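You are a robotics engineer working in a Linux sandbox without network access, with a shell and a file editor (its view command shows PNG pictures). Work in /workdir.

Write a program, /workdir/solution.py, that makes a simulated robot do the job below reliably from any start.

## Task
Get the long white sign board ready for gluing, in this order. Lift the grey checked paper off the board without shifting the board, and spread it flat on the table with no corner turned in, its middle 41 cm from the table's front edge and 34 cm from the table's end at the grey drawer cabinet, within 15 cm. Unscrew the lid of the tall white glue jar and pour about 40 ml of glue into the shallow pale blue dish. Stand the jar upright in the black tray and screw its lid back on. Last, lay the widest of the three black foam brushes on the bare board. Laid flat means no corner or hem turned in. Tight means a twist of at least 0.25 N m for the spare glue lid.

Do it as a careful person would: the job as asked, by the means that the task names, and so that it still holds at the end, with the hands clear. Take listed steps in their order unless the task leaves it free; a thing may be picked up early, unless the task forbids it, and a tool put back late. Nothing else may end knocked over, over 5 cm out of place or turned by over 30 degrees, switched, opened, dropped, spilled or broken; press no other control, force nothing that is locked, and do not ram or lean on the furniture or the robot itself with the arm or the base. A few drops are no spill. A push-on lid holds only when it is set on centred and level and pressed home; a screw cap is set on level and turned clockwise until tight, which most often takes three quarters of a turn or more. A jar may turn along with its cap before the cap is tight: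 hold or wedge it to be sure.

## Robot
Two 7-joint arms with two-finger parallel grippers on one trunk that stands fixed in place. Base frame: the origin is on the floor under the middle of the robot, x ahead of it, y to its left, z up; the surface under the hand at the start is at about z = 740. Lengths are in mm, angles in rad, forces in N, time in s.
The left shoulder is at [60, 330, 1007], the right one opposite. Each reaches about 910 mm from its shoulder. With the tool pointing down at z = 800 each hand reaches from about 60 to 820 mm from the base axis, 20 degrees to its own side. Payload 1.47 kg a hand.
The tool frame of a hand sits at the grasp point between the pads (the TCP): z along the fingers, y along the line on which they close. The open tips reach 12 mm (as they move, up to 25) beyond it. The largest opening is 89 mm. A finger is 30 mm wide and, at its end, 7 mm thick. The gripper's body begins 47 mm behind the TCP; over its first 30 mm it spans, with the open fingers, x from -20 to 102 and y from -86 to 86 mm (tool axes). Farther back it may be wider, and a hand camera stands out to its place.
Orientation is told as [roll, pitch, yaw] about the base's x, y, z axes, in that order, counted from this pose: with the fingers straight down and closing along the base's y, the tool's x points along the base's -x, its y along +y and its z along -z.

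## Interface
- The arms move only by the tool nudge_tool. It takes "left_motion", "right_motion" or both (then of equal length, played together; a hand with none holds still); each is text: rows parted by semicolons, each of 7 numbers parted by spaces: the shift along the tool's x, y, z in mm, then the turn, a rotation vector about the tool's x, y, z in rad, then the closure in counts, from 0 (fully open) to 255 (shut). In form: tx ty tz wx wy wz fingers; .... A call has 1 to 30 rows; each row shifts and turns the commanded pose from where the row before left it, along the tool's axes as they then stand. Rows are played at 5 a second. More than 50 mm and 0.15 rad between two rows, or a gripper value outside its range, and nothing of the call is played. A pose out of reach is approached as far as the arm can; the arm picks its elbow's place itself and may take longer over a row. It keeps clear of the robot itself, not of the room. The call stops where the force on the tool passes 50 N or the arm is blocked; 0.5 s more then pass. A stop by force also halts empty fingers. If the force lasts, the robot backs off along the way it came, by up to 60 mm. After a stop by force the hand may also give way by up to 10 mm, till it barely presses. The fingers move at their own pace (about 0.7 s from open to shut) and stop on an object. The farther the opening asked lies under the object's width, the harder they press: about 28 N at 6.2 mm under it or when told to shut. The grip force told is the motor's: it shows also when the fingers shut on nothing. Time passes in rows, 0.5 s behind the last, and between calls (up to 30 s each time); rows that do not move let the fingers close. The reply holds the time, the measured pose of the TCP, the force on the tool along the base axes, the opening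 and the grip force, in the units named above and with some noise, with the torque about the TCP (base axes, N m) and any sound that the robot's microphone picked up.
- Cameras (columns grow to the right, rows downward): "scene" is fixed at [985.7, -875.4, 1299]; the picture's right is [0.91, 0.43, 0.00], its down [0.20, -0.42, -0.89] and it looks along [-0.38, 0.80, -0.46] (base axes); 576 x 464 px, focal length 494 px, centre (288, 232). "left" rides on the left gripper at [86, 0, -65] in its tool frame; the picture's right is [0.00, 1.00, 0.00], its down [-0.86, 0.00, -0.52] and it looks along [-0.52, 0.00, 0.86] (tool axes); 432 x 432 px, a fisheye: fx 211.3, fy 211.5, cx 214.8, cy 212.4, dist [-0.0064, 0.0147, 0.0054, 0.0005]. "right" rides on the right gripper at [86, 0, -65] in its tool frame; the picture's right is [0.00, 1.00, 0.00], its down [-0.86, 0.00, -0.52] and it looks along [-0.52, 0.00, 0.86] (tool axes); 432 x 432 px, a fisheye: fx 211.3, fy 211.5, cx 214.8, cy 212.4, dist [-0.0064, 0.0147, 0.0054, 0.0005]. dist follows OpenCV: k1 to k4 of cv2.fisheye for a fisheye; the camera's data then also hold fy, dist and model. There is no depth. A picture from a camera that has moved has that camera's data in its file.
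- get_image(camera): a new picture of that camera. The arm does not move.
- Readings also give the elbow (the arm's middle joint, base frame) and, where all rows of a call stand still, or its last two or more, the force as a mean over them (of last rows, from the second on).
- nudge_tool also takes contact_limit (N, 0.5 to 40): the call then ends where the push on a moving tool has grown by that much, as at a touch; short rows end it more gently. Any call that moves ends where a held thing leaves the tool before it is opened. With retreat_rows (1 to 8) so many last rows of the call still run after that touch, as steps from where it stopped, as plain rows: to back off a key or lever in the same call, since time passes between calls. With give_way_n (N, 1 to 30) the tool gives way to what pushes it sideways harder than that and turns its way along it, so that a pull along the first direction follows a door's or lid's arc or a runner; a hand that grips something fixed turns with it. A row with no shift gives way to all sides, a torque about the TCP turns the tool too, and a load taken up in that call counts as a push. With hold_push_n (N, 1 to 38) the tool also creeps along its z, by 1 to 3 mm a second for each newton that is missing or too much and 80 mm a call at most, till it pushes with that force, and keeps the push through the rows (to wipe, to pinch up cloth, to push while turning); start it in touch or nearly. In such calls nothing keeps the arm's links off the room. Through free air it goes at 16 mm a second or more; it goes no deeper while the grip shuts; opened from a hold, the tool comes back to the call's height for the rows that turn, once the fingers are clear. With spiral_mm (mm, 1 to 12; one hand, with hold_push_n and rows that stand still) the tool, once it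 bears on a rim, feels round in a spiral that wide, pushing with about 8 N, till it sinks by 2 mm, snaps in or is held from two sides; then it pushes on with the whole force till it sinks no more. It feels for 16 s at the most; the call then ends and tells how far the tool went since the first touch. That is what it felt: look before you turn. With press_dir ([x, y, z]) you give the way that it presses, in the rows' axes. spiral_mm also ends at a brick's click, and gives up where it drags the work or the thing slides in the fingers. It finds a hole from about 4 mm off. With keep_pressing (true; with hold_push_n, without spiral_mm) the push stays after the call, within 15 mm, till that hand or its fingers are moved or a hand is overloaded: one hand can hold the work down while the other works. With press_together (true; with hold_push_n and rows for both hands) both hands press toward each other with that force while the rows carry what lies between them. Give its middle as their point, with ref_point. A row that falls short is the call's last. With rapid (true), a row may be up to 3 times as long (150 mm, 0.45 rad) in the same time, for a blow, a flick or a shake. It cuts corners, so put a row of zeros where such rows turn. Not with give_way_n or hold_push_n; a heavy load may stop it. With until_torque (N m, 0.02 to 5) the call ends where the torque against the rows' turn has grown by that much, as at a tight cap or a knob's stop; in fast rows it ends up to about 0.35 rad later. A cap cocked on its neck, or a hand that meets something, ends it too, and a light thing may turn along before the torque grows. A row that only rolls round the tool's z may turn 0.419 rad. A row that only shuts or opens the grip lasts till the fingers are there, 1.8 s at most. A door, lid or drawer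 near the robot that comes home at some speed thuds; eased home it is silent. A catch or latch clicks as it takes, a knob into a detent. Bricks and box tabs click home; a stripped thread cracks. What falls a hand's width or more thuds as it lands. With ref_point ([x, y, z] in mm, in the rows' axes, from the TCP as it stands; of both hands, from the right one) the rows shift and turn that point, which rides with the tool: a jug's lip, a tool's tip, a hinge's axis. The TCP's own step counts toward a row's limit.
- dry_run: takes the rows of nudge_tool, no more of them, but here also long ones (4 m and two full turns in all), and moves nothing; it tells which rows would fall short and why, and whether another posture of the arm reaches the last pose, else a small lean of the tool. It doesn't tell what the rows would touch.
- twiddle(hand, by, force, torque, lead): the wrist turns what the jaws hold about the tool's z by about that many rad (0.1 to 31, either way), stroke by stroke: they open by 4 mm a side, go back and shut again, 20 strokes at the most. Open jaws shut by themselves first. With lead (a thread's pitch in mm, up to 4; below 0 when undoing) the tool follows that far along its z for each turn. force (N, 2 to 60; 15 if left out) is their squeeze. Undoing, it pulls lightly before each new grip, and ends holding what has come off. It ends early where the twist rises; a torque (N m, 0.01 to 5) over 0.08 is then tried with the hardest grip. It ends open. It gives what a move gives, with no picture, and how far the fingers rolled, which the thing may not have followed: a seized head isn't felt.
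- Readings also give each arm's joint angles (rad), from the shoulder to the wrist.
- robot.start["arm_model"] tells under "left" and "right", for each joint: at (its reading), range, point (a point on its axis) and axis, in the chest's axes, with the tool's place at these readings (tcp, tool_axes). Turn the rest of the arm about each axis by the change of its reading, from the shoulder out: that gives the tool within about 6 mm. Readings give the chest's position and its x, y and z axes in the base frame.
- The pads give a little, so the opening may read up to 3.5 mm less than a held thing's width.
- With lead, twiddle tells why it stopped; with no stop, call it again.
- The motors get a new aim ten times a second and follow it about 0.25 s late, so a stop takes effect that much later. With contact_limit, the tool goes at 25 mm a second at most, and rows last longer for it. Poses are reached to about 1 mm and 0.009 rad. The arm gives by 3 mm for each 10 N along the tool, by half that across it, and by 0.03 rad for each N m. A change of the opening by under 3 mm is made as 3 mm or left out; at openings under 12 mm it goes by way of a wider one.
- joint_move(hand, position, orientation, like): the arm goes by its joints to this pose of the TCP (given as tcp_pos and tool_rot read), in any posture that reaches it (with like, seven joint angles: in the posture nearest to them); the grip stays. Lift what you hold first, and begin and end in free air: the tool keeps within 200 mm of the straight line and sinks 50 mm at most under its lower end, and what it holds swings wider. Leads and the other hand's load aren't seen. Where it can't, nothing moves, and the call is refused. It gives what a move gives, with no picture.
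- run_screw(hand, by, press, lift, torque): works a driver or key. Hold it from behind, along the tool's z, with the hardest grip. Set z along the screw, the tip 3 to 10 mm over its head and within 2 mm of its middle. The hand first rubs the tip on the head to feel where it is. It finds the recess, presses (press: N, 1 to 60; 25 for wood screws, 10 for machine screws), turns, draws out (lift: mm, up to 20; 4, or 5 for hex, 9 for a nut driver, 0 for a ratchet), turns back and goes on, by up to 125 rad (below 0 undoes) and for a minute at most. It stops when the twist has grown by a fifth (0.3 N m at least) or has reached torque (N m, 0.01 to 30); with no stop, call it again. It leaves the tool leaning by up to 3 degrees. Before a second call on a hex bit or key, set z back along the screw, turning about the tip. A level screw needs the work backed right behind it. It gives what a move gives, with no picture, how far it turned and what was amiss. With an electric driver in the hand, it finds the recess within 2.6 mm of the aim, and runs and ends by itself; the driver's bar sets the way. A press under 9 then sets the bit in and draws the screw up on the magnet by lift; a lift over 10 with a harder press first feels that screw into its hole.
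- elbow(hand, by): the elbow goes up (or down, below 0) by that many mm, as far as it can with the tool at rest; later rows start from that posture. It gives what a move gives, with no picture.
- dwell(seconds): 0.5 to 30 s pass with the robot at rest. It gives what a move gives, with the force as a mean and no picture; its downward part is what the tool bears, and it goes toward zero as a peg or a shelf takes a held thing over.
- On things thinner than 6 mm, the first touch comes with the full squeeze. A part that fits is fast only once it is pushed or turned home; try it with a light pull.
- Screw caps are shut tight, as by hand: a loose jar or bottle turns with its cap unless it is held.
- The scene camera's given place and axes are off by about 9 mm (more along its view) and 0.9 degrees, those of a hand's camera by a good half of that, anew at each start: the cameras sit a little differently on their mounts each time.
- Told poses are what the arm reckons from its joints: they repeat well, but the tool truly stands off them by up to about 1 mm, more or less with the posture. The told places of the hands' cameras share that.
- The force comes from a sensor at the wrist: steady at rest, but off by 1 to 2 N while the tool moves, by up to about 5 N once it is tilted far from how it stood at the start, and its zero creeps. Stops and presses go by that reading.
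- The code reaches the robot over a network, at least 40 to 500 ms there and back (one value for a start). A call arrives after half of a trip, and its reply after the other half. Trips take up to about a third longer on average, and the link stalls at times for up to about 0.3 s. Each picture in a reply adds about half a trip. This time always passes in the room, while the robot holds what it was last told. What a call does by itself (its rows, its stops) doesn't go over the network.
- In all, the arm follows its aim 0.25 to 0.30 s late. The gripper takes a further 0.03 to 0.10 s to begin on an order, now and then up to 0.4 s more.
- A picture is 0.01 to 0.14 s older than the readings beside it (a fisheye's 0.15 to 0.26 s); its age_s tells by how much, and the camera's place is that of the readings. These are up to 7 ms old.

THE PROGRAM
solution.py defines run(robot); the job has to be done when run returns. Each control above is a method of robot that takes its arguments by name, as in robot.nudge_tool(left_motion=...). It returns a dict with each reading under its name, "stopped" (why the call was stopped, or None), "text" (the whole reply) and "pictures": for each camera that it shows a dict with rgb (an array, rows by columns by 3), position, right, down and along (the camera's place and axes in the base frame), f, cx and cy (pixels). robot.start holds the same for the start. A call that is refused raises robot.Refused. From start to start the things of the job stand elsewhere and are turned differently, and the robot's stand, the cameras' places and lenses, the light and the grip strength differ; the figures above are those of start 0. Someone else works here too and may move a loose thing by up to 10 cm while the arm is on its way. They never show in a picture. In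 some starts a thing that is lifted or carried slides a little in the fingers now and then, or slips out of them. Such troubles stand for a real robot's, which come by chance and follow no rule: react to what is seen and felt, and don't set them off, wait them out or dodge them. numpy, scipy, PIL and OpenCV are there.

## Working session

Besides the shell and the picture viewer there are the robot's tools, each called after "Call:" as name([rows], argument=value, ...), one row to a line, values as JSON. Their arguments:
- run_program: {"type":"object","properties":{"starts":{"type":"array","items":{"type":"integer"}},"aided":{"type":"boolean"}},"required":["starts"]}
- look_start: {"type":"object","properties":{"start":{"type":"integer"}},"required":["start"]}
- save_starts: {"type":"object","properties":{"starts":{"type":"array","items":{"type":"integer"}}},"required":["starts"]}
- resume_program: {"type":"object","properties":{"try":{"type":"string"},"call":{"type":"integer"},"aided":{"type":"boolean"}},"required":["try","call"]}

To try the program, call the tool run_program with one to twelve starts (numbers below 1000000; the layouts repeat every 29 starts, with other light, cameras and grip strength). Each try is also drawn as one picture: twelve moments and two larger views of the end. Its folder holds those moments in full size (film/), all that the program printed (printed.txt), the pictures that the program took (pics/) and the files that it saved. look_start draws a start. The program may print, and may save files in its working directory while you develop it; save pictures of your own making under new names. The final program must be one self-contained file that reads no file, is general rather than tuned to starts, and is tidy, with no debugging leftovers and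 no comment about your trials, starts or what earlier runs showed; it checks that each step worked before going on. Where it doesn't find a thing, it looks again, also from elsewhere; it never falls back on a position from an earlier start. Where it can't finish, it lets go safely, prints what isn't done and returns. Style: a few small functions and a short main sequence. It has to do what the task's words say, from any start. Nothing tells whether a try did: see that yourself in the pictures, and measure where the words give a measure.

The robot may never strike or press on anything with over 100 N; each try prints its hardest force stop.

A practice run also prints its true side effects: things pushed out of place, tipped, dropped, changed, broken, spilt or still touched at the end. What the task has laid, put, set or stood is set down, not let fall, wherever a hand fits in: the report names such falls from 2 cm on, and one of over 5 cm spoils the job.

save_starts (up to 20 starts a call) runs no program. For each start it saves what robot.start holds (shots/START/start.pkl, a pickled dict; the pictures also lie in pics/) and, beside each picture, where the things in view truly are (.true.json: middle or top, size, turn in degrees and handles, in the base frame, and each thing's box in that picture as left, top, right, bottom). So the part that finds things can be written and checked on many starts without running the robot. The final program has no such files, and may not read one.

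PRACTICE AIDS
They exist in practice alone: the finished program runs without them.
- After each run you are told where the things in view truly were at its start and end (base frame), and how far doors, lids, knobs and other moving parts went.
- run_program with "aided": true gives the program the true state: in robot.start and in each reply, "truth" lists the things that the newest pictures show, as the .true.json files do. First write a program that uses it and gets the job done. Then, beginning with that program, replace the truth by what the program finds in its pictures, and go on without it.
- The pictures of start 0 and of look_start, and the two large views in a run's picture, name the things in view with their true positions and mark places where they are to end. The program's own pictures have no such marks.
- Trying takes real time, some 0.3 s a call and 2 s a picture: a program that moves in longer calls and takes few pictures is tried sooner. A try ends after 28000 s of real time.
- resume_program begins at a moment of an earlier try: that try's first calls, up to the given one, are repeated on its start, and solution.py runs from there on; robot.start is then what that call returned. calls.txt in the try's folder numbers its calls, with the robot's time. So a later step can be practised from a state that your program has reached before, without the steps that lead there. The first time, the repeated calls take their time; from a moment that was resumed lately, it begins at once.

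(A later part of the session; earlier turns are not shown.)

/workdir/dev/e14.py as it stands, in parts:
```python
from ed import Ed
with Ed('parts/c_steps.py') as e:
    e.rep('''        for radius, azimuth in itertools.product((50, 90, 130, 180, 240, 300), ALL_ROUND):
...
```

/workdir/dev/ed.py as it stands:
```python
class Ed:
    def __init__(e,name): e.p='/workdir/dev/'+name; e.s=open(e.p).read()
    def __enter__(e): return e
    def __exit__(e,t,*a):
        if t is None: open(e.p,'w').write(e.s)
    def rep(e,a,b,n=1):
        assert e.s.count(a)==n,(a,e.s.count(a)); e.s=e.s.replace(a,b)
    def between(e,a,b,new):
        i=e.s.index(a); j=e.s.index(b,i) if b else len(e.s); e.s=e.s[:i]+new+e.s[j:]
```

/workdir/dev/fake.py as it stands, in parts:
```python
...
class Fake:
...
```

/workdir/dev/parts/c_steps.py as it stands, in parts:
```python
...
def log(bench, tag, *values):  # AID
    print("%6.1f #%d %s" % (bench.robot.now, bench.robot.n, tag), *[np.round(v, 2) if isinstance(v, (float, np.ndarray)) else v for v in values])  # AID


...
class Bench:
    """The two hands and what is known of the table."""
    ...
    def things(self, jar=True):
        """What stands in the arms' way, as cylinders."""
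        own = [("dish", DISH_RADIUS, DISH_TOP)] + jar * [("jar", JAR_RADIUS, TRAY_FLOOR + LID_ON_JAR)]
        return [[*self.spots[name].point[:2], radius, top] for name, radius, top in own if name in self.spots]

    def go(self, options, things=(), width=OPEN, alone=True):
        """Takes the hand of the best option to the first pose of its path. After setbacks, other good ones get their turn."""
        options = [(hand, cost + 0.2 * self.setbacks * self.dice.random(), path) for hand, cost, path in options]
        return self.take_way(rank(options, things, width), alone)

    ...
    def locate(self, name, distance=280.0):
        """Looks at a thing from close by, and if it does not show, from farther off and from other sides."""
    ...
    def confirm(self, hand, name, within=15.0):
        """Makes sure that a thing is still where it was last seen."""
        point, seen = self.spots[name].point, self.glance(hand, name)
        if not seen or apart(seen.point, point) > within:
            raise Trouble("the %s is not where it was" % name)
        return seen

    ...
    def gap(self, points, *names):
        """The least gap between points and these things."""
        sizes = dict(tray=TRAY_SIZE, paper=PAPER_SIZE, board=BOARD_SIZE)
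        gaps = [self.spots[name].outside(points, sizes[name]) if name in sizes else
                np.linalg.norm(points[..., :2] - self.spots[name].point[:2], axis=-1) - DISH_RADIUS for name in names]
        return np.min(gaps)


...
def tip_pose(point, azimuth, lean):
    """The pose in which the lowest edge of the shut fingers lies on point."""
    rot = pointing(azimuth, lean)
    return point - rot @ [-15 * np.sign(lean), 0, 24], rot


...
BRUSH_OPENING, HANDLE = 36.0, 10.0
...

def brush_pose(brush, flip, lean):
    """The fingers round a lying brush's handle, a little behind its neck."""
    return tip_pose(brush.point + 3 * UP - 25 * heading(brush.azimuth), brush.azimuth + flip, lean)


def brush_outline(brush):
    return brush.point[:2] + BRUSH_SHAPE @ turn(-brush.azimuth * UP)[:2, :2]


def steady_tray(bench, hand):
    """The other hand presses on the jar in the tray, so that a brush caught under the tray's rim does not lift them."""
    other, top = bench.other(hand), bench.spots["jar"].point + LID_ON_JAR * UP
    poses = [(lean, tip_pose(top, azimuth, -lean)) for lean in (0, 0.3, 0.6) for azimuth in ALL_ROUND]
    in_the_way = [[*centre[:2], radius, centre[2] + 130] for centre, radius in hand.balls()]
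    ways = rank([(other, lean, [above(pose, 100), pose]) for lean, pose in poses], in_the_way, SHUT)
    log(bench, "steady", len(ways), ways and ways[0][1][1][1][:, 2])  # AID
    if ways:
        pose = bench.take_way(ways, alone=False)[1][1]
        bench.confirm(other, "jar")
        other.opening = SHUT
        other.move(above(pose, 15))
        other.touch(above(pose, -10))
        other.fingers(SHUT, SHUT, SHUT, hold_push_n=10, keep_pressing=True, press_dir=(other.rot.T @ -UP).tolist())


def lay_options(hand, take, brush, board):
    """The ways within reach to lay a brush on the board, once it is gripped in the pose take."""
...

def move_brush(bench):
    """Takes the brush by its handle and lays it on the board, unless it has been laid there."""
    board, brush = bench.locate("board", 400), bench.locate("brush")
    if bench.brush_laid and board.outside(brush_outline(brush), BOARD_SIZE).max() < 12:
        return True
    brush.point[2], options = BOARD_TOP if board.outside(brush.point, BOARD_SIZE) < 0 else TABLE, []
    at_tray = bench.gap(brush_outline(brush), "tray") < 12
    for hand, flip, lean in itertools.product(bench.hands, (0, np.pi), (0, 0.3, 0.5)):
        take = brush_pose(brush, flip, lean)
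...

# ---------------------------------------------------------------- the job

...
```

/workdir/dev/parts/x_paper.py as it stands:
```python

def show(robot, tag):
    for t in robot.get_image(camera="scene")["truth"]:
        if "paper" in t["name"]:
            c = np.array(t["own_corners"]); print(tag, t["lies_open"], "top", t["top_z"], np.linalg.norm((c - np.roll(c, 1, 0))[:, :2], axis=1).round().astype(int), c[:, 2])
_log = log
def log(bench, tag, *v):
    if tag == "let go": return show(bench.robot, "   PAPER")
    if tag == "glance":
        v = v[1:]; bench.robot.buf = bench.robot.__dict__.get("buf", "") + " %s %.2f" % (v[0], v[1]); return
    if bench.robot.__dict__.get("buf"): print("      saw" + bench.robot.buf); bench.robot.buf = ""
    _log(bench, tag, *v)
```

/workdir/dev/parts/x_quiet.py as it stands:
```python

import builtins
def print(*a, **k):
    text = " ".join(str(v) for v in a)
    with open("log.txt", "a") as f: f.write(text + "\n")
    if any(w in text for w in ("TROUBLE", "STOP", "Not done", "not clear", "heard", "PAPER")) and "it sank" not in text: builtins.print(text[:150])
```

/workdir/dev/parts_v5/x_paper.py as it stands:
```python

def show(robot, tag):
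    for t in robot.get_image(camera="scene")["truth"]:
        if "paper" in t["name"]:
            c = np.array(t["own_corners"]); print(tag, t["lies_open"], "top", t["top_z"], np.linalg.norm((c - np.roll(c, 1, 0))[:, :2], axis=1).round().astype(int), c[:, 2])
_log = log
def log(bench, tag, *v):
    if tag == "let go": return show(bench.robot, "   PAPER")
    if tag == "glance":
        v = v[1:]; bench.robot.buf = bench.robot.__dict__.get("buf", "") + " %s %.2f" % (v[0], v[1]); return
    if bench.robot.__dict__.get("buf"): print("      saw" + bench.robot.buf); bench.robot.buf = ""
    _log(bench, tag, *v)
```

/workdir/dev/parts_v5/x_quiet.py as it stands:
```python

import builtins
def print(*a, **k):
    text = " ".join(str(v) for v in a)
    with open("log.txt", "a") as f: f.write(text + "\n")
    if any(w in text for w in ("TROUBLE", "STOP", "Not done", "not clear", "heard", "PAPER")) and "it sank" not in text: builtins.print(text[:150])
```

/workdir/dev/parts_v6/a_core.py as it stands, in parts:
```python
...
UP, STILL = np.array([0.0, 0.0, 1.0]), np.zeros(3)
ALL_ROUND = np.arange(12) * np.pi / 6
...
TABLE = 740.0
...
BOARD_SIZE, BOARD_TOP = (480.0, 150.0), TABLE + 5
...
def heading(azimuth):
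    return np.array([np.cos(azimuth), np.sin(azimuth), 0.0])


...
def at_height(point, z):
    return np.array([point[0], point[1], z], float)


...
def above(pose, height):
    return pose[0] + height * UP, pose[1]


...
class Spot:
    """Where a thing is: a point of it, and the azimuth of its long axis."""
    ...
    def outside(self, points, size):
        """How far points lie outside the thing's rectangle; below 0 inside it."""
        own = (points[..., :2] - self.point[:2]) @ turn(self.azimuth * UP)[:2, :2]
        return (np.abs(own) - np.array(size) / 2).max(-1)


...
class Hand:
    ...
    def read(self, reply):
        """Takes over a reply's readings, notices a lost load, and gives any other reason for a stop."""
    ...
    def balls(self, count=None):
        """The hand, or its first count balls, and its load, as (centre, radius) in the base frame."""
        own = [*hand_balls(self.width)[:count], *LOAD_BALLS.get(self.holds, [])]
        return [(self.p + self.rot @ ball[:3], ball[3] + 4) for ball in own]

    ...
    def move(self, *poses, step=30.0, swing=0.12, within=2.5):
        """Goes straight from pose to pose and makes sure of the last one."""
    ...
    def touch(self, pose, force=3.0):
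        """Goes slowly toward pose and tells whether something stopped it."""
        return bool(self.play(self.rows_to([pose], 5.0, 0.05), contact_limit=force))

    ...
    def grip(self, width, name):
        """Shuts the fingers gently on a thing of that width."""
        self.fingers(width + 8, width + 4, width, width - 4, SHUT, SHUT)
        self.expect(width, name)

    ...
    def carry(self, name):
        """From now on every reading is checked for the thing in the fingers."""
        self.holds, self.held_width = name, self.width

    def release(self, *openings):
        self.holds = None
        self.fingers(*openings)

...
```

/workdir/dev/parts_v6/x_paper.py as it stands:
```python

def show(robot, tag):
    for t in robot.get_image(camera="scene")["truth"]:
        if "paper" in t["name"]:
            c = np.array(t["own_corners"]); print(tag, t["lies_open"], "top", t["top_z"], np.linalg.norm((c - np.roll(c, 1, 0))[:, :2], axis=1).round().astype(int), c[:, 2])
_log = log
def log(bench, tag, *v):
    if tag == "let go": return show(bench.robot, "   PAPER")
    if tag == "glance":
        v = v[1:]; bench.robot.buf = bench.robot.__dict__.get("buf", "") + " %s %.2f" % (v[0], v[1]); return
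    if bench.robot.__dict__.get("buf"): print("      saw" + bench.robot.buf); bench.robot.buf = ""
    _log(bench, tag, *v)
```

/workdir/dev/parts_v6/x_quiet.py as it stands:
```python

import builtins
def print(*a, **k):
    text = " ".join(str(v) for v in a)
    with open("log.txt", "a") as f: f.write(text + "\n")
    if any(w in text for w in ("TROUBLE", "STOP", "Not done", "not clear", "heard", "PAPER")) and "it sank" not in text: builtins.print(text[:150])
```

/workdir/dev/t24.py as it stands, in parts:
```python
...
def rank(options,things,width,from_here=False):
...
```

Call:
run_program(starts=[55,56], aided=true)

```text
start 55: the program ran to its end; ended at 440 s after 248 calls; force stops 0; side effects: none; picture: runs/065_start55/film.png
truly, at the start (base frame, mm): long gingham paper middle [968.0, -78.0, 745.0], its own corners [[1105.0, -159.0, 745.0], [1111.0, -9.0, 745.0], [831.0, 2.0, 745.0], [825.0, -147.0, 745.0]], 100% lying open; left of the table top [635.0, 170.0, 740.0], turned -90.0 degrees; spare glue jar middle [255.0, -200.0, 788.0], turned 61.0 degrees; glue dish middle [480.0, -60.0, 757.0], turned -90.0 degrees; black drip tray top [336.0, 41.0, 743.0], turned 176.0 degrees; wide foam brush middle [408.0, -384.0, 746.0], turned 89.0 degrees; long sign board middle [881.0, -79.0, 742.0], turned 91.0 degrees; spare glue lid middle [255.0, -200.0, 832.0], turned 61.0 degrees; wide foam brush head middle [409.0, -306.0, 747.0]; black drip tray middle [336.0, 42.0, 748.0], turned 176.0 degrees; house-shaped wooden box middle [643.0, -439.0, 758.0], turned -130.0 degrees; red house plaque middle [639.0, -443.0, 749.0], turned -130.0 degrees
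truly, at the end (base frame, mm): long gingham paper middle [968.0, -78.0, 745.0], its own corners [[1105.0, -159.0, 745.0], [1111.0, -9.0, 745.0], [831.0, 2.0, 745.0], [825.0, -147.0, 745.0]], 100% lying open; left of the table top [635.0, 170.0, 740.0], turned -90.0 degrees; spare glue jar middle [255.0, -200.0, 788.0], turned 61.0 degrees; glue dish middle [480.0, -60.0, 757.0], turned -90.0 degrees; black drip tray top [336.0, 41.0, 743.0], turned 176.0 degrees; wide foam brush middle [440.0, -383.0, 746.0], turned 82.0 degrees; long sign board middle [881.0, -79.0, 742.0], turned 91.0 degrees; wide foam brush head middle [452.0, -306.0, 754.0]; house-shaped wooden box middle [643.0, -439.0, 758.0], turned -130.0 degrees; red house plaque middle [639.0, -443.0, 749.0], turned -130.0 degrees; spare glue lid middle [255.0, -200.0, 832.0], turned 61.0 degrees; black candle holder middle [737.0, -430.0, 799.0], turned -90.0 degrees; round foam dauber head middle [802.0, -422.0, 804.0]; round foam dauber middle [802.0, -422.0, 759.0], turned -90.0 degrees; short foam dauber head middle [817.0, -392.0, 793.0]; short foam dauber middle [817.0, -392.0, 758.0], turned -90.0 degrees
flip 0
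0 -3 15 z 0.7 0.8 w 9.9 f 0.2 tilts 1 1 1 1 1 moves [0. 0. 0.] [0. 0. 0.]
0 -3 15 z 0.8 0.8 w 9.9 f 0.1 tilts 1 1 1 1 1 moves [1.1 2.  0. ] [0. 0. 0.]
0 -3 15 z 0.5 0.6 w 9.9 f 0.3 tilts 1 1 1 1 1 moves [-0.  1.  0.] [0. 0. 0.]
0 -3 15 z 0.9 0.7 w 9.9 f 0.1 tilts 1 1 1 1 1 moves [0. 0. 0.] [0. 0. 0.]
0 -3 15 z 0.6 0.6 w 9.9 f 0.1 tilts 1 1 1 1 1 moves [-1. -0.  0.] [0. 0. 0.]
0 -3 15 z 0.5 0.8 w 9.9 f 0.2 tilts 1 1 2 1 1 moves [0. 0. 0.] [0. 0. 0.]
0.3 -3 15 z 0.4 0.4 w 9.9 f 0.3 tilts 1 1 1 1 1 moves [0. 0. 0.] [0. 0. 0.]
0.3 -3 15 z 0.7 0.7 w 9.9 f 0.1 tilts 1 1 1 1 1 moves [0. 0. 0.] [0. 0. 0.]
0.3 -3 15 z 0.4 0.5 w 9.9 f -0.0 tilts 1 1 1 1 1 moves [0. 0. 0.] [0. 0. 0.]
0.3 -3 15 z 0.6 0.7 w 9.9 f 0.4 tilts 1 1 1 1 1 moves [0. 0. 0.] [0. 0. 0.]
0.3 -3 15 z 0.5 0.6 w 9.9 f 0.2 tilts 1 1 1 1 1 moves [0. 0. 0.] [0. 0. 0.]
0.3 -3 15 z 0.6 0.5 w 9.9 f 0.4 tilts 1 1 1 1 1 moves [-0.  1. -0.] [0. 0. 0.]
0.3 -3 30 z 0.5 0.6 w 9.9 f 0.0 tilts 1 1 0 1 1 moves [0. 0. 0.] [0. 0. 0.]
0.3 -3 30 z 0.5 0.6 w 9.9 f 0.4 tilts 1 1 1 1 1 moves [0. 0. 0.] [0. 0. 0.]
0.3 -3 30 z 0.5 0.5 w 9.9 f 0.3 tilts 1 1 1 1 1 moves [-1.  -0.  -0.3] [0. 0. 0.]
0.3 -3 30 z 0.6 0.7 w 9.9 f 0.1 tilts 1 1 1 1 1 moves [0. 0. 0.] [0. 0. 0.]
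0.3 -3 30 z 0.8 0.6 w 9.9 f 0.1 tilts 1 1 1 1 1 moves [-0.  1. -0.] [0. 0. 0.]
0.3 -3 30 z 0.5 0.6 w 9.9 f -0.2 tilts 1 1 1 1 1 moves [0. 0. 0.] [0. 0. 0.]
0 0 30 z 0.0 -0.4 w 9.9 f -0.1 tilts 1 1 2 2 2 moves [0. 0. 0.] [0. 0. 0.]
0 0 30 z 0.4 0.4 w 9.9 f -0.1 tilts 2 2 2 1 1 moves [0. 0. 0.] [0. 0. 0.]
0 0 30 z -0.3 -0.7 w 9.9 f -0.5 tilts 1 1 0 1 1 moves [-2.  -1.1  0. ] [0. 0. 0.]
0 0 30 z 0.4 0.0 w 9.9 f -0.1 tilts 1 1 1 1 1 moves [0. 0. 0.] [0. 0. 0.]
0 0 30 z 0.0 -0.3 w 9.9 f -0.5 tilts 1 1 0 1 1 moves [-3.9  1.2  0. ] [0. 0. 0.]
0 0 30 z -0.4 -1.2 w 9.9 f 0.1 tilts 1 1 1 1 1 moves [-0. -1.  0.] [0. 0. 0.]
0 0 15 z 0.7 -0.3 w 9.9 f -0.5 tilts 1 1 0 1 1 moves [ 0.  0. -1.] [0. 0. 0.]
0 0 15 z 0.0 -0.3 w 9.9 f -0.5 tilts 1 1 0 1 1 moves [0. 0. 0.] [0. 0. 0.]
0 0 15 z 0.0 -0.7 w 9.9 f -0.6 tilts 1 1 0 1 1 moves [-0.  0. -1.] [0. 0. 0.]
0 0 15 z 0.0 -0.8 w 9.9 f -0.7 tilts 1 1 1 179 179 moves [ 1.8 -3.1 -1. ] [0. 0. 0.]
0 0 15 z -0.1 -1.0 w 9.9 f -0.6 tilts 179 179 180 89 89 moves [ 3.7 -2.4 -9. ] [0. 0. 0.]
0 0 15 z -0.6 -2.5 w 9.7 f -0.3 tilts 112 112 113 121 178 moves [-4.   0.4 10. ] [ 2.6 -4.3  8. ]

start 56: the program ran to its end; ended at 406 s after 248 calls; force stops 1, the hardest at 50 N; side effects: none; picture: runs/065_start56/film.png
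truly, at the start (base frame, mm): long gingham paper middle [801.0, -137.0, 745.0], its own corners [[672.0, -44.0, 745.0], [652.0, -192.0, 745.0], [930.0, -230.0, 745.0], [950.0, -81.0, 745.0]], 100% lying open; left of the table top [635.0, 220.0, 740.0], turned -90.0 degrees; spare glue jar middle [339.0, 34.0, 788.0], turned -177.0 degrees; glue dish middle [480.0, -10.0, 757.0], turned -90.0 degrees; black drip tray top [448.0, -267.0, 743.0], turned 163.0 degrees; wide foam brush middle [353.0, -434.0, 746.0], turned 104.0 degrees; long sign board middle [888.0, -144.0, 742.0], turned -94.0 degrees; spare glue lid middle [339.0, 34.0, 832.0], turned -177.0 degrees; black drip tray middle [448.0, -266.0, 748.0], turned 163.0 degrees; wide foam brush head middle [334.0, -358.0, 747.0]
truly, at the end (base frame, mm): long gingham paper middle [801.0, -137.0, 745.0], its own corners [[672.0, -44.0, 745.0], [652.0, -192.0, 745.0], [930.0, -230.0, 745.0], [950.0, -81.0, 745.0]], 100% lying open; left of the table top [635.0, 220.0, 740.0], turned -90.0 degrees; spare glue jar middle [339.0, 34.0, 788.0], turned -177.0 degrees; glue dish middle [480.0, -10.0, 757.0], turned -90.0 degrees; black drip tray top [448.0, -267.0, 743.0], turned 163.0 degrees; wide foam brush middle [356.0, -426.0, 746.0], turned 105.0 degrees; long sign board middle [888.0, -144.0, 742.0], turned -94.0 degrees; wide foam brush head middle [335.0, -350.0, 747.0]; black drip tray middle [448.0, -266.0, 748.0], turned 163.0 degrees; red house plaque middle [639.0, -393.0, 749.0], turned -130.0 degrees; house-shaped wooden box middle [643.0, -389.0, 758.0], turned -130.0 degrees; black candle holder middle [737.0, -380.0, 799.0], turned -90.0 degrees; red h letter middle [710.0, -585.0, 743.0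], turned -86.0 degrees; red o letter middle [714.0, -645.0, 743.0], turned -95.0 degrees; blue rag middle [589.0, 466.0, 743.0], its own corners [[507.0, 536.0, 743.0], [519.0, 389.0, 743.0], [665.0, 397.0, 746.0], [654.0, 544.0, 743.0]], 100% lying open; spare glue lid middle [339.0, 34.0, 832.0], turned -177.0 degrees
flip 0
0 -3 15 z 1.2 1.1 w 10.0 f 0.1 tilts 1 1 1 1 1 moves [0. 0. 0.] [0. 0. 0.]
0 -3 15 z 1.0 1.1 w 10.0 f 0.1 tilts 1 1 1 1 1 moves [0. 0. 0.] [0. 0. 0.]
0 -3 15 z 0.9 1.2 w 10.0 f 0.3 tilts 1 1 1 1 1 moves [0. 0. 0.] [0. 0. 0.]
0 -3 15 z 1.0 1.1 w 10.0 f 0.2 tilts 4 4 4 1 1 moves [0. 0. 0.] [0. 0. 0.]
0 -3 15 z 0.9 1.0 w 10.0 f 0.1 tilts 1 1 1 1 1 moves [0. 0. 0.] [0. 0. 0.]
0 -3 15 z 1.0 0.9 w 10.0 f -0.1 tilts 1 1 1 1 1 moves [0. 0. 0.] [0. 0. 0.]
0.3 -3 15 z 1.2 1.0 w 10.0 f -0.0 tilts 1 1 1 1 1 moves [0. 0. 0.] [0. 0. 0.]
0.3 -3 15 z 0.9 1.2 w 10.0 f -0.0 tilts 1 1 1 1 1 moves [-0.9 -0.2 -0.3] [0. 0. 0.]
0.3 -3 15 z 0.9 0.9 w 10.0 f -0.1 tilts 1 1 1 1 1 moves [0. 0. 0.] [0. 0. 0.]
0.3 -3 15 z 1.2 0.8 w 10.0 f 0.1 tilts 1 1 1 1 1 moves [0.9 0.2 0.3] [0. 0. 0.]
0.3 -3 15 z 0.9 1.1 w 10.0 f 0.1 tilts 1 0 1 1 1 moves [0. 0. 0.] [0. 0. 0.]
0.3 -3 15 z 0.9 1.0 w 10.0 f 0.2 tilts 1 1 1 1 1 moves [0. 0. 0.] [0. 0. 0.]
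0.3 -3 30 z 0.9 0.9 w 10.0 f -0.0 tilts 1 2 1 1 1 moves [0. 0. 0.] [0. 0. 0.]
0.3 -3 30 z 1.2 1.1 w 10.0 f 0.1 tilts 1 1 0 1 1 moves [0. 0. 0.] [0. 0. 0.]
0.3 -3 30 z 1.0 1.0 w 10.0 f 0.2 tilts 1 1 1 1 1 moves [0. 0. 0.] [0. 0. 0.]
0.3 -3 30 z 0.8 1.0 w 10.0 f 0.1 tilts 1 1 1 1 1 moves [0. 0. 0.] [0. 0. 0.]
0.3 -3 30 z 1.0 1.0 w 10.0 f 0.3 tilts 1 1 1 1 1 moves [ 1.2 -0.7  0.4] [0. 0. 0.]
0.3 -3 30 z 1.0 1.0 w 10.0 f 0.2 tilts 1 1 1 1 1 moves [0. 0. 0.] [0. 0. 0.]
0 0 30 z 0.5 0.0 w 10.0 f 0.1 tilts 1 1 1 1 1 moves [ 0.3 -1.  -0. ] [0. 0. 0.]
0 0 30 z -0.7 -1.2 w 10.0 f -0.1 tilts 2 2 3 1 1 moves [1.  0.3 0. ] [0. 0. 0.]
0 0 30 z -0.2 -0.2 w 10.0 f 0.1 tilts 1 0 1 1 1 moves [ 0.3 -1.  -0. ] [0. 0. 0.]
0 0 30 z -0.6 -0.4 w 10.0 f 0.0 tilts 1 1 1 1 1 moves [ 0.3 -1.   1. ] [0. 0. 0.]
0 0 30 z -0.3 -0.7 w 10.0 f 0.3 tilts 1 1 4 1 1 moves [ 0.3 -1.  -0. ] [0. 0. 0.]
0 0 30 z -0.1 -0.4 w 10.0 f 0.6 tilts 1 1 0 1 1 moves [0. 0. 0.] [0. 0. 0.]
0 0 15 z -0.2 -0.6 w 10.0 f 0.2 tilts 2 2 6 2 2 moves [0. 0. 0.] [0. 0. 0.]
0 0 15 z 0.1 -0.1 w 10.0 f -0.1 tilts 4 4 4 1 1 moves [ 1.2 -0.7  1. ] [0. 0. 0.]
0 0 15 z -0.3 -0.6 w 10.0 f 0.4 tilts 1 2 2 1 1 moves [0. 0. 0.] [0. 0. 0.]
0 0 15 z -0.5 -0.4 w 10.0 f 0.1 tilts 1 1 0 1 1 moves [0. 0. 0.] [0. 0. 0.]
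0 0 15 z -0.1 0.2 w 10.0 f 0.1 tilts 1 1 1 1 1 moves [0. 0. 0.] [0. 0. 0.]
0 0 15 z 0.0 -1.0 w 10.0 f 0.5 tilts 1 1 4 1 1 moves [-0.  0. -1.] [0. 0. 0.]
```

```bash
cd /workdir; grep -n -i "stop\|force" runs/065_start56/calls.txt | head; head -c 600 runs/065_start56/calls.txt; grep -i "stop" runs/065_start56/printed.txt | head -3; grep -B3 -A3 "fell short" runs/062_start70/log.txt | cut -c1-200; sed -n 193,198p runs/062_start70/calls.txt
```

```text
1 1.1 s dwell
2 1.1 s get_image
3 1.3 s get_image
4 2.4 s dwell
5 6.0 s joint_move
6 8.2 s joint_move
7 9.4 s nudge_tool
8 9.5 s get_image
9 11.1 s nudge_tool
10 12.7 s nudge_tool
11 15.1 s nudge_tool
12 16.3 s nudge_tool
13 18.4 s nudge_tool
14 19.6 s nudge_tool
15 21.0 s nudge_tool
16 22.4 s nudge_tool
17 23.7 s nudge_tool
18 25.4 s nudge_tool
19 28.3 s nudge_tool
20 29.5 s nudge_tool
21 31.7 s nudge_tool
22 32.9 s nudge_tool
23 34.3 s nudge_tool
24 35.7 s nudge_tool
25 37.0 s nudge_tool
26 39.0 s nudge_tool
27 46.2 s nudge_tool
28 47.4 s nudge_tool
29 49.6 s nudge_tool
30 50.8 s nudge_tool
      saw board(+2.8 -2.0) 0.66 brush(-5.6 +0.2) 0.96 brush(-5.8 +0.2) 0.96
 424.6 #193 brush gap right 3.57
 424.6 #193 steady 21 [ 0.  0. -1.]
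 431.6 #197 TROUBLE move_brush the left hand fell short
   call 200 nudge_tool MOVED wide foam brush [ 349. -381.  746.] -> [ 349. -384.  746.] tilt 1 in hand [-36.  -0.  14.] -> [-36.  -3.  14.]
      saw board(+1.6 -2.8) 0.78 brush(-4.9 -1.1) 0.97
 462.5 #210 TROUBLE move_brush no arm has a clear way there
193 424.6 s nudge_tool
194 428.7 s joint_move
195 429.6 s nudge_tool
196 430.6 s nudge_tool
197 431.6 s nudge_tool
198 433.9 s nudge_tool
```

```bash
cd /workdir/dev; cat > /tmp/p3.py <<'EOF'
from ed import Ed
with Ed('parts/c_steps.py') as e:
    e.between('def brush_pose(','def brush_outline(','''def brush_pose(brush, twist, lean):
    """The fingers round a lying brush's handle, a little behind its neck."""
    return tip_pose(brush.point + 2 * UP - 25 * heading(brush.azimuth), brush.azimuth + twist, lean)


''')
    e.rep('''[[*centre[:2], radius, centre[2] + 130] for centre, radius in hand.balls()]''','''[[*centre[:2], radius + 25, centre[2] + 130] for centre, radius in hand.balls()]''')
    e.between('def move_brush(','# ---------------------------------------------------------------- the job','''def take_options(bench, brush, board, at_tray):
    """The ways to grip the brush that get it to the board; at the tray they leave the jar to the other hand."""
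    options = []
    for hand, flip, twist, lean in itertools.product(bench.hands, (0, np.pi), (0, -0.25, 0.25), (0, 0.3, 0.5)):
        take = brush_pose(brush, flip + twist, lean)
        crossing = at_tray and hand.sign * (take[0] - bench.spots["jar"].point)[1] < 0
        costs = [option[1] for option in lay_options(hand, take, brush, board)]
        if len(costs) > 3:
            options.append((hand, lean + 3 * abs(twist) + min(costs) + 2 * crossing, [above(take, 130), take]))
    return options


def clear_of_tray(bench, take):
    """The pose that sets the gripped brush back on the table a little way from the tray."""
    outline = brush_outline(bench.spots["brush"])
    shift = max((35 * heading(azimuth) for azimuth in ALL_ROUND), key=lambda shift: bench.gap(outline + shift[:2], "tray", "dish"))
    return take[0] + shift, take[1]


def put_brush(bench, hand, lay):
    """Lowers the brush slowly till it lies flat, and lets go."""
    bench.spots["brush"] = Spot(at_height(lay[0], TABLE))
    for force in (2, 5):
        if hand.p[2] > lay[0][2] + 5:
            hand.touch(above(lay, -8), force)
    log(bench, "brush down", hand.width, hand.p - lay[0])  # AID
    hand.release(30, 30, 30)
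    hand.move((hand.p - 40 * hand.rot[:, 2], hand.rot), step=8)


def move_brush(bench):
    """Lays the brush on the board unless that is done. One that lies against the tray is first moved clear of it."""
    board, brush = bench.locate("board", 400), bench.locate("brush")
    if bench.brush_laid and board.outside(brush_outline(brush), BOARD_SIZE).max() < 12:
        return True
    brush.point[2] = BOARD_TOP if board.outside(brush.point, BOARD_SIZE) < 0 else TABLE
    at_tray = bench.gap(brush_outline(brush), "tray") < 6
    hand, (lift, take) = bench.go(take_options(bench, brush, board, at_tray), bench.things(), BRUSH_OPENING)
    lays = lay_options(hand, take, brush, board)
    take = take[0] + at_height(bench.confirm(hand, "brush").point - brush.point, 0), take[1]
    hand.opening, bench.brush_laid = BRUSH_OPENING, False
    hand.move(above(take, 20))
    hand.touch(take)
    hand.grip(HANDLE, "brush")
    log(bench, "brush gap", hand.side, bench.gap(brush_outline(brush), "tray"))  # AID
    if at_tray and bench.setbacks < 2:
        steady_tray(bench, hand)
    hand.carry("brush")
    hand.move(lift, step=12)
    if at_tray:
        lay = clear_of_tray(bench, take)
        hand.move(above(lay, 110), above(lay, 75), step=12)
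    else:
        lay = bench.go(lays, bench.things(), HANDLE)[1][1]
    put_brush(bench, hand, lay)
    bench.brush_laid = not at_tray


''')
EOF
PYTHONPATH=. python3 /tmp/p3.py && bash build.sh dev && cat > t25.py <<'EOF'
import sys; part=int(sys.argv[1]); sys.argv=['x']
exec(open('fake.py').read().split("if __name__")[0])
rng=np.random.default_rng(part); bad=0; tot=0
for n in range(part,29,2):
    F=Fake(n); b=Bench(F); b.spots=dict(F.W); b.spots['jar']=Spot(F.W['tray'].point)
    for k in range(5):
        br=Spot(F.W['brush'].point+rng.uniform(30,100)*heading(rng.uniform(0,6.3)),F.W['brush'].azimuth+(k>2)*rng.uniform(-3,3))
        if br.point[0]<F.W['corner'].point[0]+20 or b.gap(brush_outline(br),'tray','dish')<0: continue
        ways=rank(take_options(b,br,F.W['board'],False),b.things(),36); tot+=1
        ok=bool(ways) and bool(rank(lay_options(ways[0][0],ways[0][1][1],br,F.W['board']),b.things(),10))
        if not ok: bad+=1; print(n,br.point.round(),round(br.azimuth,2),len(ways),F.W['board'].point.round())
print(bad,tot)
EOF
export OMP_NUM_THREADS=1; (python3 t25.py 0 & python3 t25.py 1; wait); for n in 9 12; do python3 fake.py 0 $n | grep -v glance | tail -7 | cut -c1-150; done
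```

```text
0 63
0 62
      true spare glue lid None None None None
 321.5 #150 brush gap right 0.65
 321.5 #150 steady 10 [-0.28 -0.49 -0.83]
 338.5 #157 brush down 10 [ 0.   -0.   -6.43]
 369.5 #173 brush gap right 35.23
 382.5 #178 brush down 10 [ 0.  0. -8.]
9 | t402 calls 188 cpu6 gap26 | ('right', None, array([ 507., -189.,  799.])) | hold plan right 0.63 1.9 [0. 0. 0.]
      true spare glue lid None None None None
 324.9 #148 brush gap right 1.04
 324.9 #148 steady 4 [-0.28 -0.49 -0.83]
 341.9 #155 brush down 10 [ 0.   -0.   -6.43]
 372.7 #171 brush gap right 33.45
 385.7 #176 brush down 10 [-0.01 -0.   -8.  ]
12 | t405 calls 186 cpu5 gap99 |  | hold plan left 0.45 -1.7 [0. 0. 0.]
```

```bash
cd /workdir/dev; bash build.sh dev "x_paper.py x_quiet.py"
```

```text
(no output)
```

Call:
run_program(starts=[59,67,38,70], aided=true)

```text
start 59: the program ran to its end; ended at 526 s after 213 calls; force stops 0; side effects: none; picture: runs/066_start59/film.png
truly, at the start (base frame, mm): long gingham paper middle [1006.0, -165.0, 745.0], its own corners [[1144.0, -244.0, 745.0], [1148.0, -94.0, 745.0], [868.0, -86.0, 745.0], [864.0, -236.0, 745.0]], 100% lying open; left of the table top [635.0, 120.0, 740.0], turned -90.0 degrees; spare glue jar middle [379.0, -195.0, 788.0], turned 172.0 degrees; glue dish middle [480.0, -110.0, 757.0], turned -90.0 degrees; black drip tray top [262.0, -320.0, 743.0], turned -2.0 degrees; wide foam brush middle [320.0, -523.0, 746.0], turned -168.0 degrees; long sign board middle [919.0, -167.0, 742.0], turned 92.0 degrees; spare glue lid middle [379.0, -195.0, 832.0], turned 172.0 degrees; black drip tray middle [262.0, -321.0, 748.0], turned -2.0 degrees; house-shaped wooden box middle [643.0, -489.0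, 758.0], turned -130.0 degrees; red house plaque middle [639.0, -493.0, 749.0], turned -130.0 degrees; wide foam brush head middle [243.0, -540.0, 747.0]; black candle holder middle [737.0, -480.0, 799.0], turned -90.0 degrees; blue rag middle [589.0, 366.0, 743.0], its own corners [[507.0, 436.0, 743.0], [519.0, 289.0, 743.0], [665.0, 297.0, 746.0], [654.0, 444.0, 743.0]], 100% lying open
truly, at the end (base frame, mm): long gingham paper middle [629.0, 144.0, 745.0], its own corners [[772.0, 76.0, 740.0], [765.0, 226.0, 740.0], [486.0, 206.0, 744.0], [493.0, 69.0, 744.0]], 100% lying open; left of the table top [635.0, 120.0, 740.0], turned -90.0 degrees; spare glue jar middle [263.0, -322.0, 792.0], turned 153.0 degrees; glue dish middle [480.0, -110.0, 757.0], turned -90.0 degrees; black drip tray top [262.0, -320.0, 743.0], turned -2.0 degrees; wide foam brush middle [752.0, -168.0, 751.0], turned 1.0 degrees; long sign board middle [920.0, -167.0, 742.0], turned 92.0 degrees; spare glue lid middle [263.0, -322.0, 836.0], turned -163.0 degrees; black drip tray middle [262.0, -321.0, 748.0], turned -2.0 degrees
   PAPER 1.0 top 759.0 [279 150 280 137] [740. 740. 744. 744.]

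start 67: the program ran to its end; ended at 687 s after 312 calls; force stops 0; side effects: none; picture: runs/066_start67/film.png
truly, at the start (base frame, mm): long gingham paper middle [943.0, -105.0, 745.0], its own corners [[1086.0, -175.0, 745.0], [1080.0, -25.0, 745.0], [800.0, -36.0, 745.0], [806.0, -186.0, 745.0]], 100% lying open; left of the table top [685.0, 170.0, 740.0], turned -90.0 degrees; spare glue jar middle [504.0, -180.0, 788.0], turned 81.0 degrees; glue dish middle [530.0, -60.0, 757.0], turned -90.0 degrees; black drip tray top [341.0, -62.0, 743.0], turned 81.0 degrees; wide foam brush middle [416.0, -233.0, 746.0], turned 112.0 degrees; long sign board middle [856.0, -113.0, 742.0], turned 96.0 degrees; spare glue lid middle [504.0, -180.0, 832.0], turned 81.0 degrees; wide foam brush head middle [386.0, -160.0, 747.0]; black drip tray middle [342.0, -62.0, 748.0], turned 81.0 degrees
truly, at the end (base frame, mm): long gingham paper middle [681.0, 200.0, 748.0], its own corners [[829.0, 145.0, 740.0], [808.0, 293.0, 740.0], [533.0, 243.0, 745.0], [551.0, 118.0, 740.0]], 98% lying open; left of the table top [685.0, 170.0, 740.0], turned -90.0 degrees; spare glue jar middle [348.0, -64.0, 792.0], turned 71.0 degrees; glue dish middle [530.0, -60.0, 757.0], turned -90.0 degrees; black drip tray top [342.0, -60.0, 743.0], turned 80.0 degrees; wide foam brush middle [378.0, -213.0, 838.0], turned 85.0 degrees; long sign board middle [856.0, -113.0, 742.0], turned 96.0 degrees
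   call 25 nudge_tool STOP stopped in row 4 (right hand): the held thing left the tool; the commanded pose is now the measured one
  58.6 #27 TROUBLE move_paper the paper did not come along
   PAPER 0.98 top 769.0 [279 149 280 126] [740. 740. 745. 740.]
 508.7 #241 TROUBLE move_brush the brush is not where it was
 548.2 #257 TROUBLE move_brush the brush is not where it was
 588.3 #273 TROUBLE move_brush the brush is not where it was
 616.5 #285 TROUBLE move_brush the brush is not where it was
 648.2 #297 TROUBLE move_brush the brush is not where it was
 678.0 #309 TROUBLE move_brush the brush is not where it was
Not done (the brush is not where it was): lay the brush on the board.

start 38: the program ran to its end; ended at 535 s after 261 calls; force stops 0; side effects: none; picture: runs/066_start38/film.png
truly, at the start (base frame, mm): long gingham paper middle [943.0, -105.0, 745.0], its own corners [[1086.0, -175.0, 745.0], [1080.0, -25.0, 745.0], [800.0, -36.0, 745.0], [806.0, -186.0, 745.0]], 100% lying open; left of the table top [685.0, 170.0, 740.0], turned -90.0 degrees; spare glue jar middle [504.0, -180.0, 788.0], turned 81.0 degrees; glue dish middle [530.0, -60.0, 757.0], turned -90.0 degrees; black drip tray top [341.0, -62.0, 743.0], turned 81.0 degrees; wide foam brush middle [416.0, -233.0, 746.0], turned 112.0 degrees; long sign board middle [856.0, -113.0, 742.0], turned 96.0 degrees; spare glue lid middle [504.0, -180.0, 832.0], turned 81.0 degrees; wide foam brush head middle [386.0, -160.0, 747.0]; black drip tray middle [342.0, -62.0, 748.0], turned 81.0 degrees; blue rag middle [639.0, 416.0, 743.0], its own corners [[557.0, 486.0, 743.0], [569.0, 339.0, 743.0], [715.0, 347.0, 746.0], [704.0, 494.0, 743.0]], 100% lying open
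truly, at the end (base frame, mm): long gingham paper middle [676.0, 190.0, 745.0], its own corners [[823.0, 132.0, 740.0], [805.0, 281.0, 740.0], [528.0, 241.0, 745.0], [544.0, 107.0, 741.0]], 100% lying open; left of the table top [685.0, 170.0, 740.0], turned -90.0 degrees; spare glue jar middle [347.0, -66.0, 792.0], turned 71.0 degrees; glue dish middle [530.0, -60.0, 757.0], turned -90.0 degrees; black drip tray top [342.0, -63.0, 743.0], turned 80.0 degrees; wide foam brush middle [822.0, -121.0, 750.0], turned 171.0 degrees; long sign board middle [857.0, -113.0, 742.0], turned 96.0 degrees
   PAPER 1.0 top 761.0 [280 150 280 135] [740. 740. 745. 741.]
   call 228 joint_move STOP stopped (right hand): the held thing left the tool; the commanded pose is now the measured one
   call 228 heard thud
 464.7 #228 TROUBLE move_brush the brush slipped out of the fingers

start 70: the program ran to its end; ended at 519 s after 237 calls; force stops 0; side effects: none; picture: runs/066_start70/film.png
truly, at the start (base frame, mm): long gingham paper middle [816.0, -235.0, 745.0], its own corners [[679.0, -154.0, 745.0], [673.0, -304.0, 745.0], [952.0, -316.0, 745.0], [959.0, -166.0, 745.0]], 100% lying open; left of the table top [635.0, 70.0, 740.0], turned -90.0 degrees; spare glue jar middle [248.0, -442.0, 788.0], turned -40.0 degrees; glue dish middle [480.0, -160.0, 757.0], turned -90.0 degrees; black drip tray top [306.0, -186.0, 743.0], turned -71.0 degrees; wide foam brush middle [352.0, -292.0, 746.0], turned 176.0 degrees; long sign board middle [903.0, -234.0, 742.0], turned -89.0 degrees; spare glue lid middle [248.0, -442.0, 832.0], turned -40.0 degrees; wide foam brush head middle [273.0, -286.0, 747.0]; black drip tray middle [305.0, -186.0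, 748.0], turned -71.0 degrees; house-shaped wooden box middle [643.0, -539.0, 758.0], turned -130.0 degrees; red house plaque middle [639.0, -543.0, 749.0], turned -130.0 degrees
truly, at the end (base frame, mm): long gingham paper middle [626.0, 102.0, 746.0], its own corners [[477.0, 146.0, 741.0], [498.0, 14.0, 741.0], [775.0, 51.0, 740.0], [751.0, 199.0, 740.0]], 99% lying open; left of the table top [635.0, 70.0, 740.0], turned -90.0 degrees; spare glue jar middle [308.0, -183.0, 792.0], turned -54.0 degrees; glue dish middle [480.0, -160.0, 757.0], turned -90.0 degrees; black drip tray top [307.0, -183.0, 743.0], turned -73.0 degrees; wide foam brush middle [741.0, -238.0, 751.0], turned 1.0 degrees; long sign board middle [904.0, -234.0, 742.0], turned -89.0 degrees; house-shaped wooden box middle [643.0, -539.0, 758.0], turned -130.0 degrees; red house plaque middle [639.0, -543.0, 749.0], turned -130.0 degrees
   PAPER 0.99 top 764.0 [279 134 279 150] [741. 741. 740. 740.]
```

```bash
cd /workdir; for s in 67 38 70; do echo == $s; sed -n '/screw [0-9]/,$p' runs/066_start$s/log.txt | cut -c1-190 | sed 's/nudge_tool MOVED wide foam//' | head -26; done
```

```text
== 67
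 408.6 #193 screw 6.25 854.8 50.8 [ 0.01 -0.05  0.44]
      true spare glue lid [347.0, -63.0, 836.0] 108.0 0 [829.0, 844.0]
   call 214  brush [ 417. -234.  746.] -> [ 414. -233.  745.] tilt 1 in hand [-42.   2.  12.] -> [-40.  -1.  14.]
      saw board(-2.1 +7.0) 0.97 brush(-2.3 +11.5) 0.96 brush(-5.4 +7.0) 0.97
 449.0 #214 brush gap right -7.59
 449.0 #214 steady 5 [ 0.28 -0.49 -0.83]
   call 220  brush [ 415. -233.  746.] -> [ 418. -228.  885.] tilt 21 in hand [-40.   0.  13.] -> [-35.   1.   4.]
   call 222  brush [ 414. -266.  831.] -> [ 415. -266.  767.] tilt 12 in hand [-35.  -0.   4.] -> [-37.   0.   9.]
   call 223  brush [ 415. -266.  767.] -> [ 415. -267.  747.] tilt 6 in hand [-37.   0.   9.] -> [-39.  -0.  14.]
      saw jar(+0.8 +0.7) 0.93
 468.2 #223 brush down 9.9 [0.72 0.58 2.54]
   call 224  brush [ 415. -267.  747.] -> [ 403. -270.  750.] tilt 6 in hand [-39.  -0.  14.] -> [-37. -12.  12.]
   call 225  brush [ 403. -270.  750.] -> [ 395. -242.  813.] tilt 135 in hand [-37. -12.  12.] -> [10. -8. -1.]
   call 229  brush [ 395. -242.  813.] -> [ 379. -213.  838.] tilt 108 in hand [10. -8. -1.] -> [  2.  -9. 139.]
      saw board(-1.6 +7.2) 0.97 brush:NONE 0.60 brush(-0.2 +52.7) 0.61 brush(-4.0 -51.0) 0.79
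 508.7 #241 TROUBLE move_brush the brush is not where it was
      saw board(-2.4 +7.9) 0.95 brush:NONE 0.59 brush:NONE 0.60 brush(+5.5 +52.4) 0.61 brush(-6.4 -50.2) 0.79
 548.2 #257 TROUBLE move_brush the brush is not where it was
      saw board(-2.0 +7.6) 0.97 brush:NONE 0.60 brush:NONE 0.56 brush(+5.5 +53.0) 0.61 brush(-4.1 -48.8) 0.79
 588.3 #273 TROUBLE move_brush the brush is not where it was
      saw board(-2.5 +6.9) 0.98 brush(+4.3 +49.7) 0.62 brush(-5.3 -54.0) 0.80
 616.5 #285 TROUBLE move_brush the brush is not where it was
      saw board(-2.2 +7.3) 0.99 brush(+3.0 +49.3) 0.63 brush(-3.7 -53.6) 0.80
 648.2 #297 TROUBLE move_brush the brush is not where it was
      saw board(-1.8 +7.9) 0.96 brush(-98.4 -105.3) 0.60 brush(+28.9 -5.4) 0.61
 678.0 #309 TROUBLE move_brush the brush is not where it was
== 38
 353.9 #176 screw 6.28 855.5 50.4 [ 0.02 -0.05  0.44]
      true spare glue lid [346.0, -65.0, 837.0] 106.0 0 [829.0, 844.0]
      saw board(-12.6 +0.2) 0.93 brush(-9.5 +5.7) 0.96 brush(-3.3 +1.2) 0.96
 397.2 #197 brush gap right -4.84
 397.2 #197 steady 5 [ 0.28 -0.49 -0.83]
   call 203  brush [ 415. -233.  746.] -> [ 407. -225.  890.] tilt 25 in hand [-34.   1.  14.] -> [-27.   1.   2.]
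   call 206  brush [ 414. -265.  785.] -> [ 414. -267.  749.] tilt 6 in hand [-28.   1.   2.] -> [-33.   1.  10.]
      saw jar(-0.9 +0.7) 0.98
 415.7 #206 brush down 9.9 [-0.29  0.87 -0.76]
   call 207  brush [ 414. -267.  749.] -> [ 414. -267.  746.] tilt 4 in hand [-33.   1.  10.] -> [-34.   1.  13.]
      saw board(-12.5 +0.6) 0.93 brush(-8.2 +6.5) 0.97 brush(-2.6 +0.1) 0.95
 456.9 #225 brush gap right 28.01
   call 228 joint_move STOP stopped (right hand): the held thing left the tool; the commanded pose is now the measured one
   call 228 heard thud
   call 228 joint_move MOVED wide foam brush [ 407. -261.  946.] -> [ 852. -215.  749.] tilt 3 in hand [-34.   1.  14.] -> [ 26.  98. 239.]
 464.7 #228 TROUBLE move_brush the brush slipped out of the fingers
   call 244  brush [ 852. -215.  749.] -> [ 855. -216.  749.] tilt 2 in hand [13. -3. 31.] -> [13. -0. 32.]
      saw board(-9.8 +0.2) 0.61 brush(-11.4 -0.9) 0.97 brush(-6.1 -5.7) 0.96
 495.9 #244 brush gap right 388.86
 508.6 #249 brush down 9.9 [ 0.03 -0.74 -1.95]
== 70
 369.2 #172 screw 6.28 855.3 49.6 [ 0.01 -0.03  0.46]
      true spare glue lid [305.0, -184.0, 838.0] -14.0 0 [830.0, 845.0]
   call 193  brush [ 352. -291.  746.] -> [ 350. -298.  748.] tilt 21 in hand [-38.   8.  13.] -> [-38.   1.  11.]
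   call 193 nudge_tool MOVED black drip tray [ 305. -187.  748.] -> [ 305. -184.  748.] tilt 0 in hand [37. 91. 35.] -> [38. 94. 35.]
      saw board(+2.4 -2.5) 0.67 brush(-5.6 +0.2) 0.96 brush(-6.1 +0.3) 0.95
 418.4 #193 brush gap right 3.44
 418.4 #193 steady 7 [-0.28 -0.49 -0.83]
      saw jar(-2.4 -1.4) 1.05
 436.6 #201 brush down 10.0 [-0.46  0.84 -0.66]
   call 202  brush [ 367. -328.  747.] -> [ 363. -337.  746.] tilt 14 in hand [-38.   0.  11.] -> [-37. -10.  12.]
      saw board(+3.7 -1.9) 0.72 brush(-4.9 +1.3) 0.97 brush(-6.1 +1.7) 0.97
 481.9 #220 brush gap right 24.94
 496.3 #225 brush down 10.0 [0.2  0.44 0.24]
```

View /workdir/runs/066_start67/film.png

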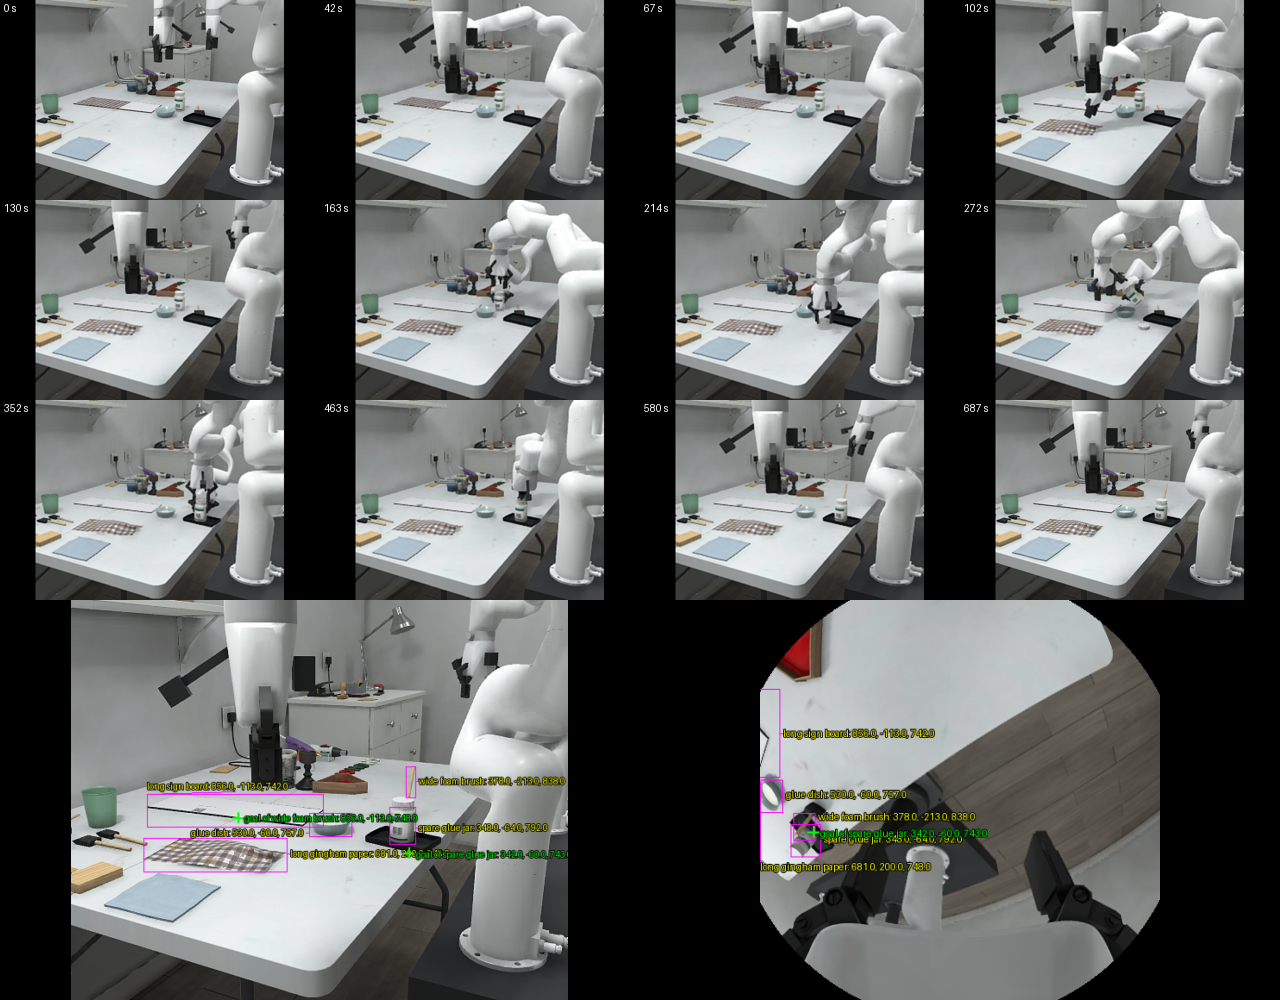

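```bash
cd /workdir/dev; cat > /tmp/p3.py <<'EOF'
from ed import Ed
with Ed('parts/c_steps.py') as e:
    e.between('def brush_pose(','def brush_outline(','''def brush_pose(brush, twist, lean):
    """The fingers round a lying brush's handle, with their nearer edges clear of its head."""
    back = 34 + 13 * np.sign(lean) * np.cos(twist)
    return tip_pose(brush.point + 2 * UP - back * heading(brush.azimuth), brush.azimuth + twist, lean)


''')
EOF
PYTHONPATH=. python3 /tmp/p3.py && bash build.sh dev "x_paper.py x_quiet.py"
```

```text
(no output)
```

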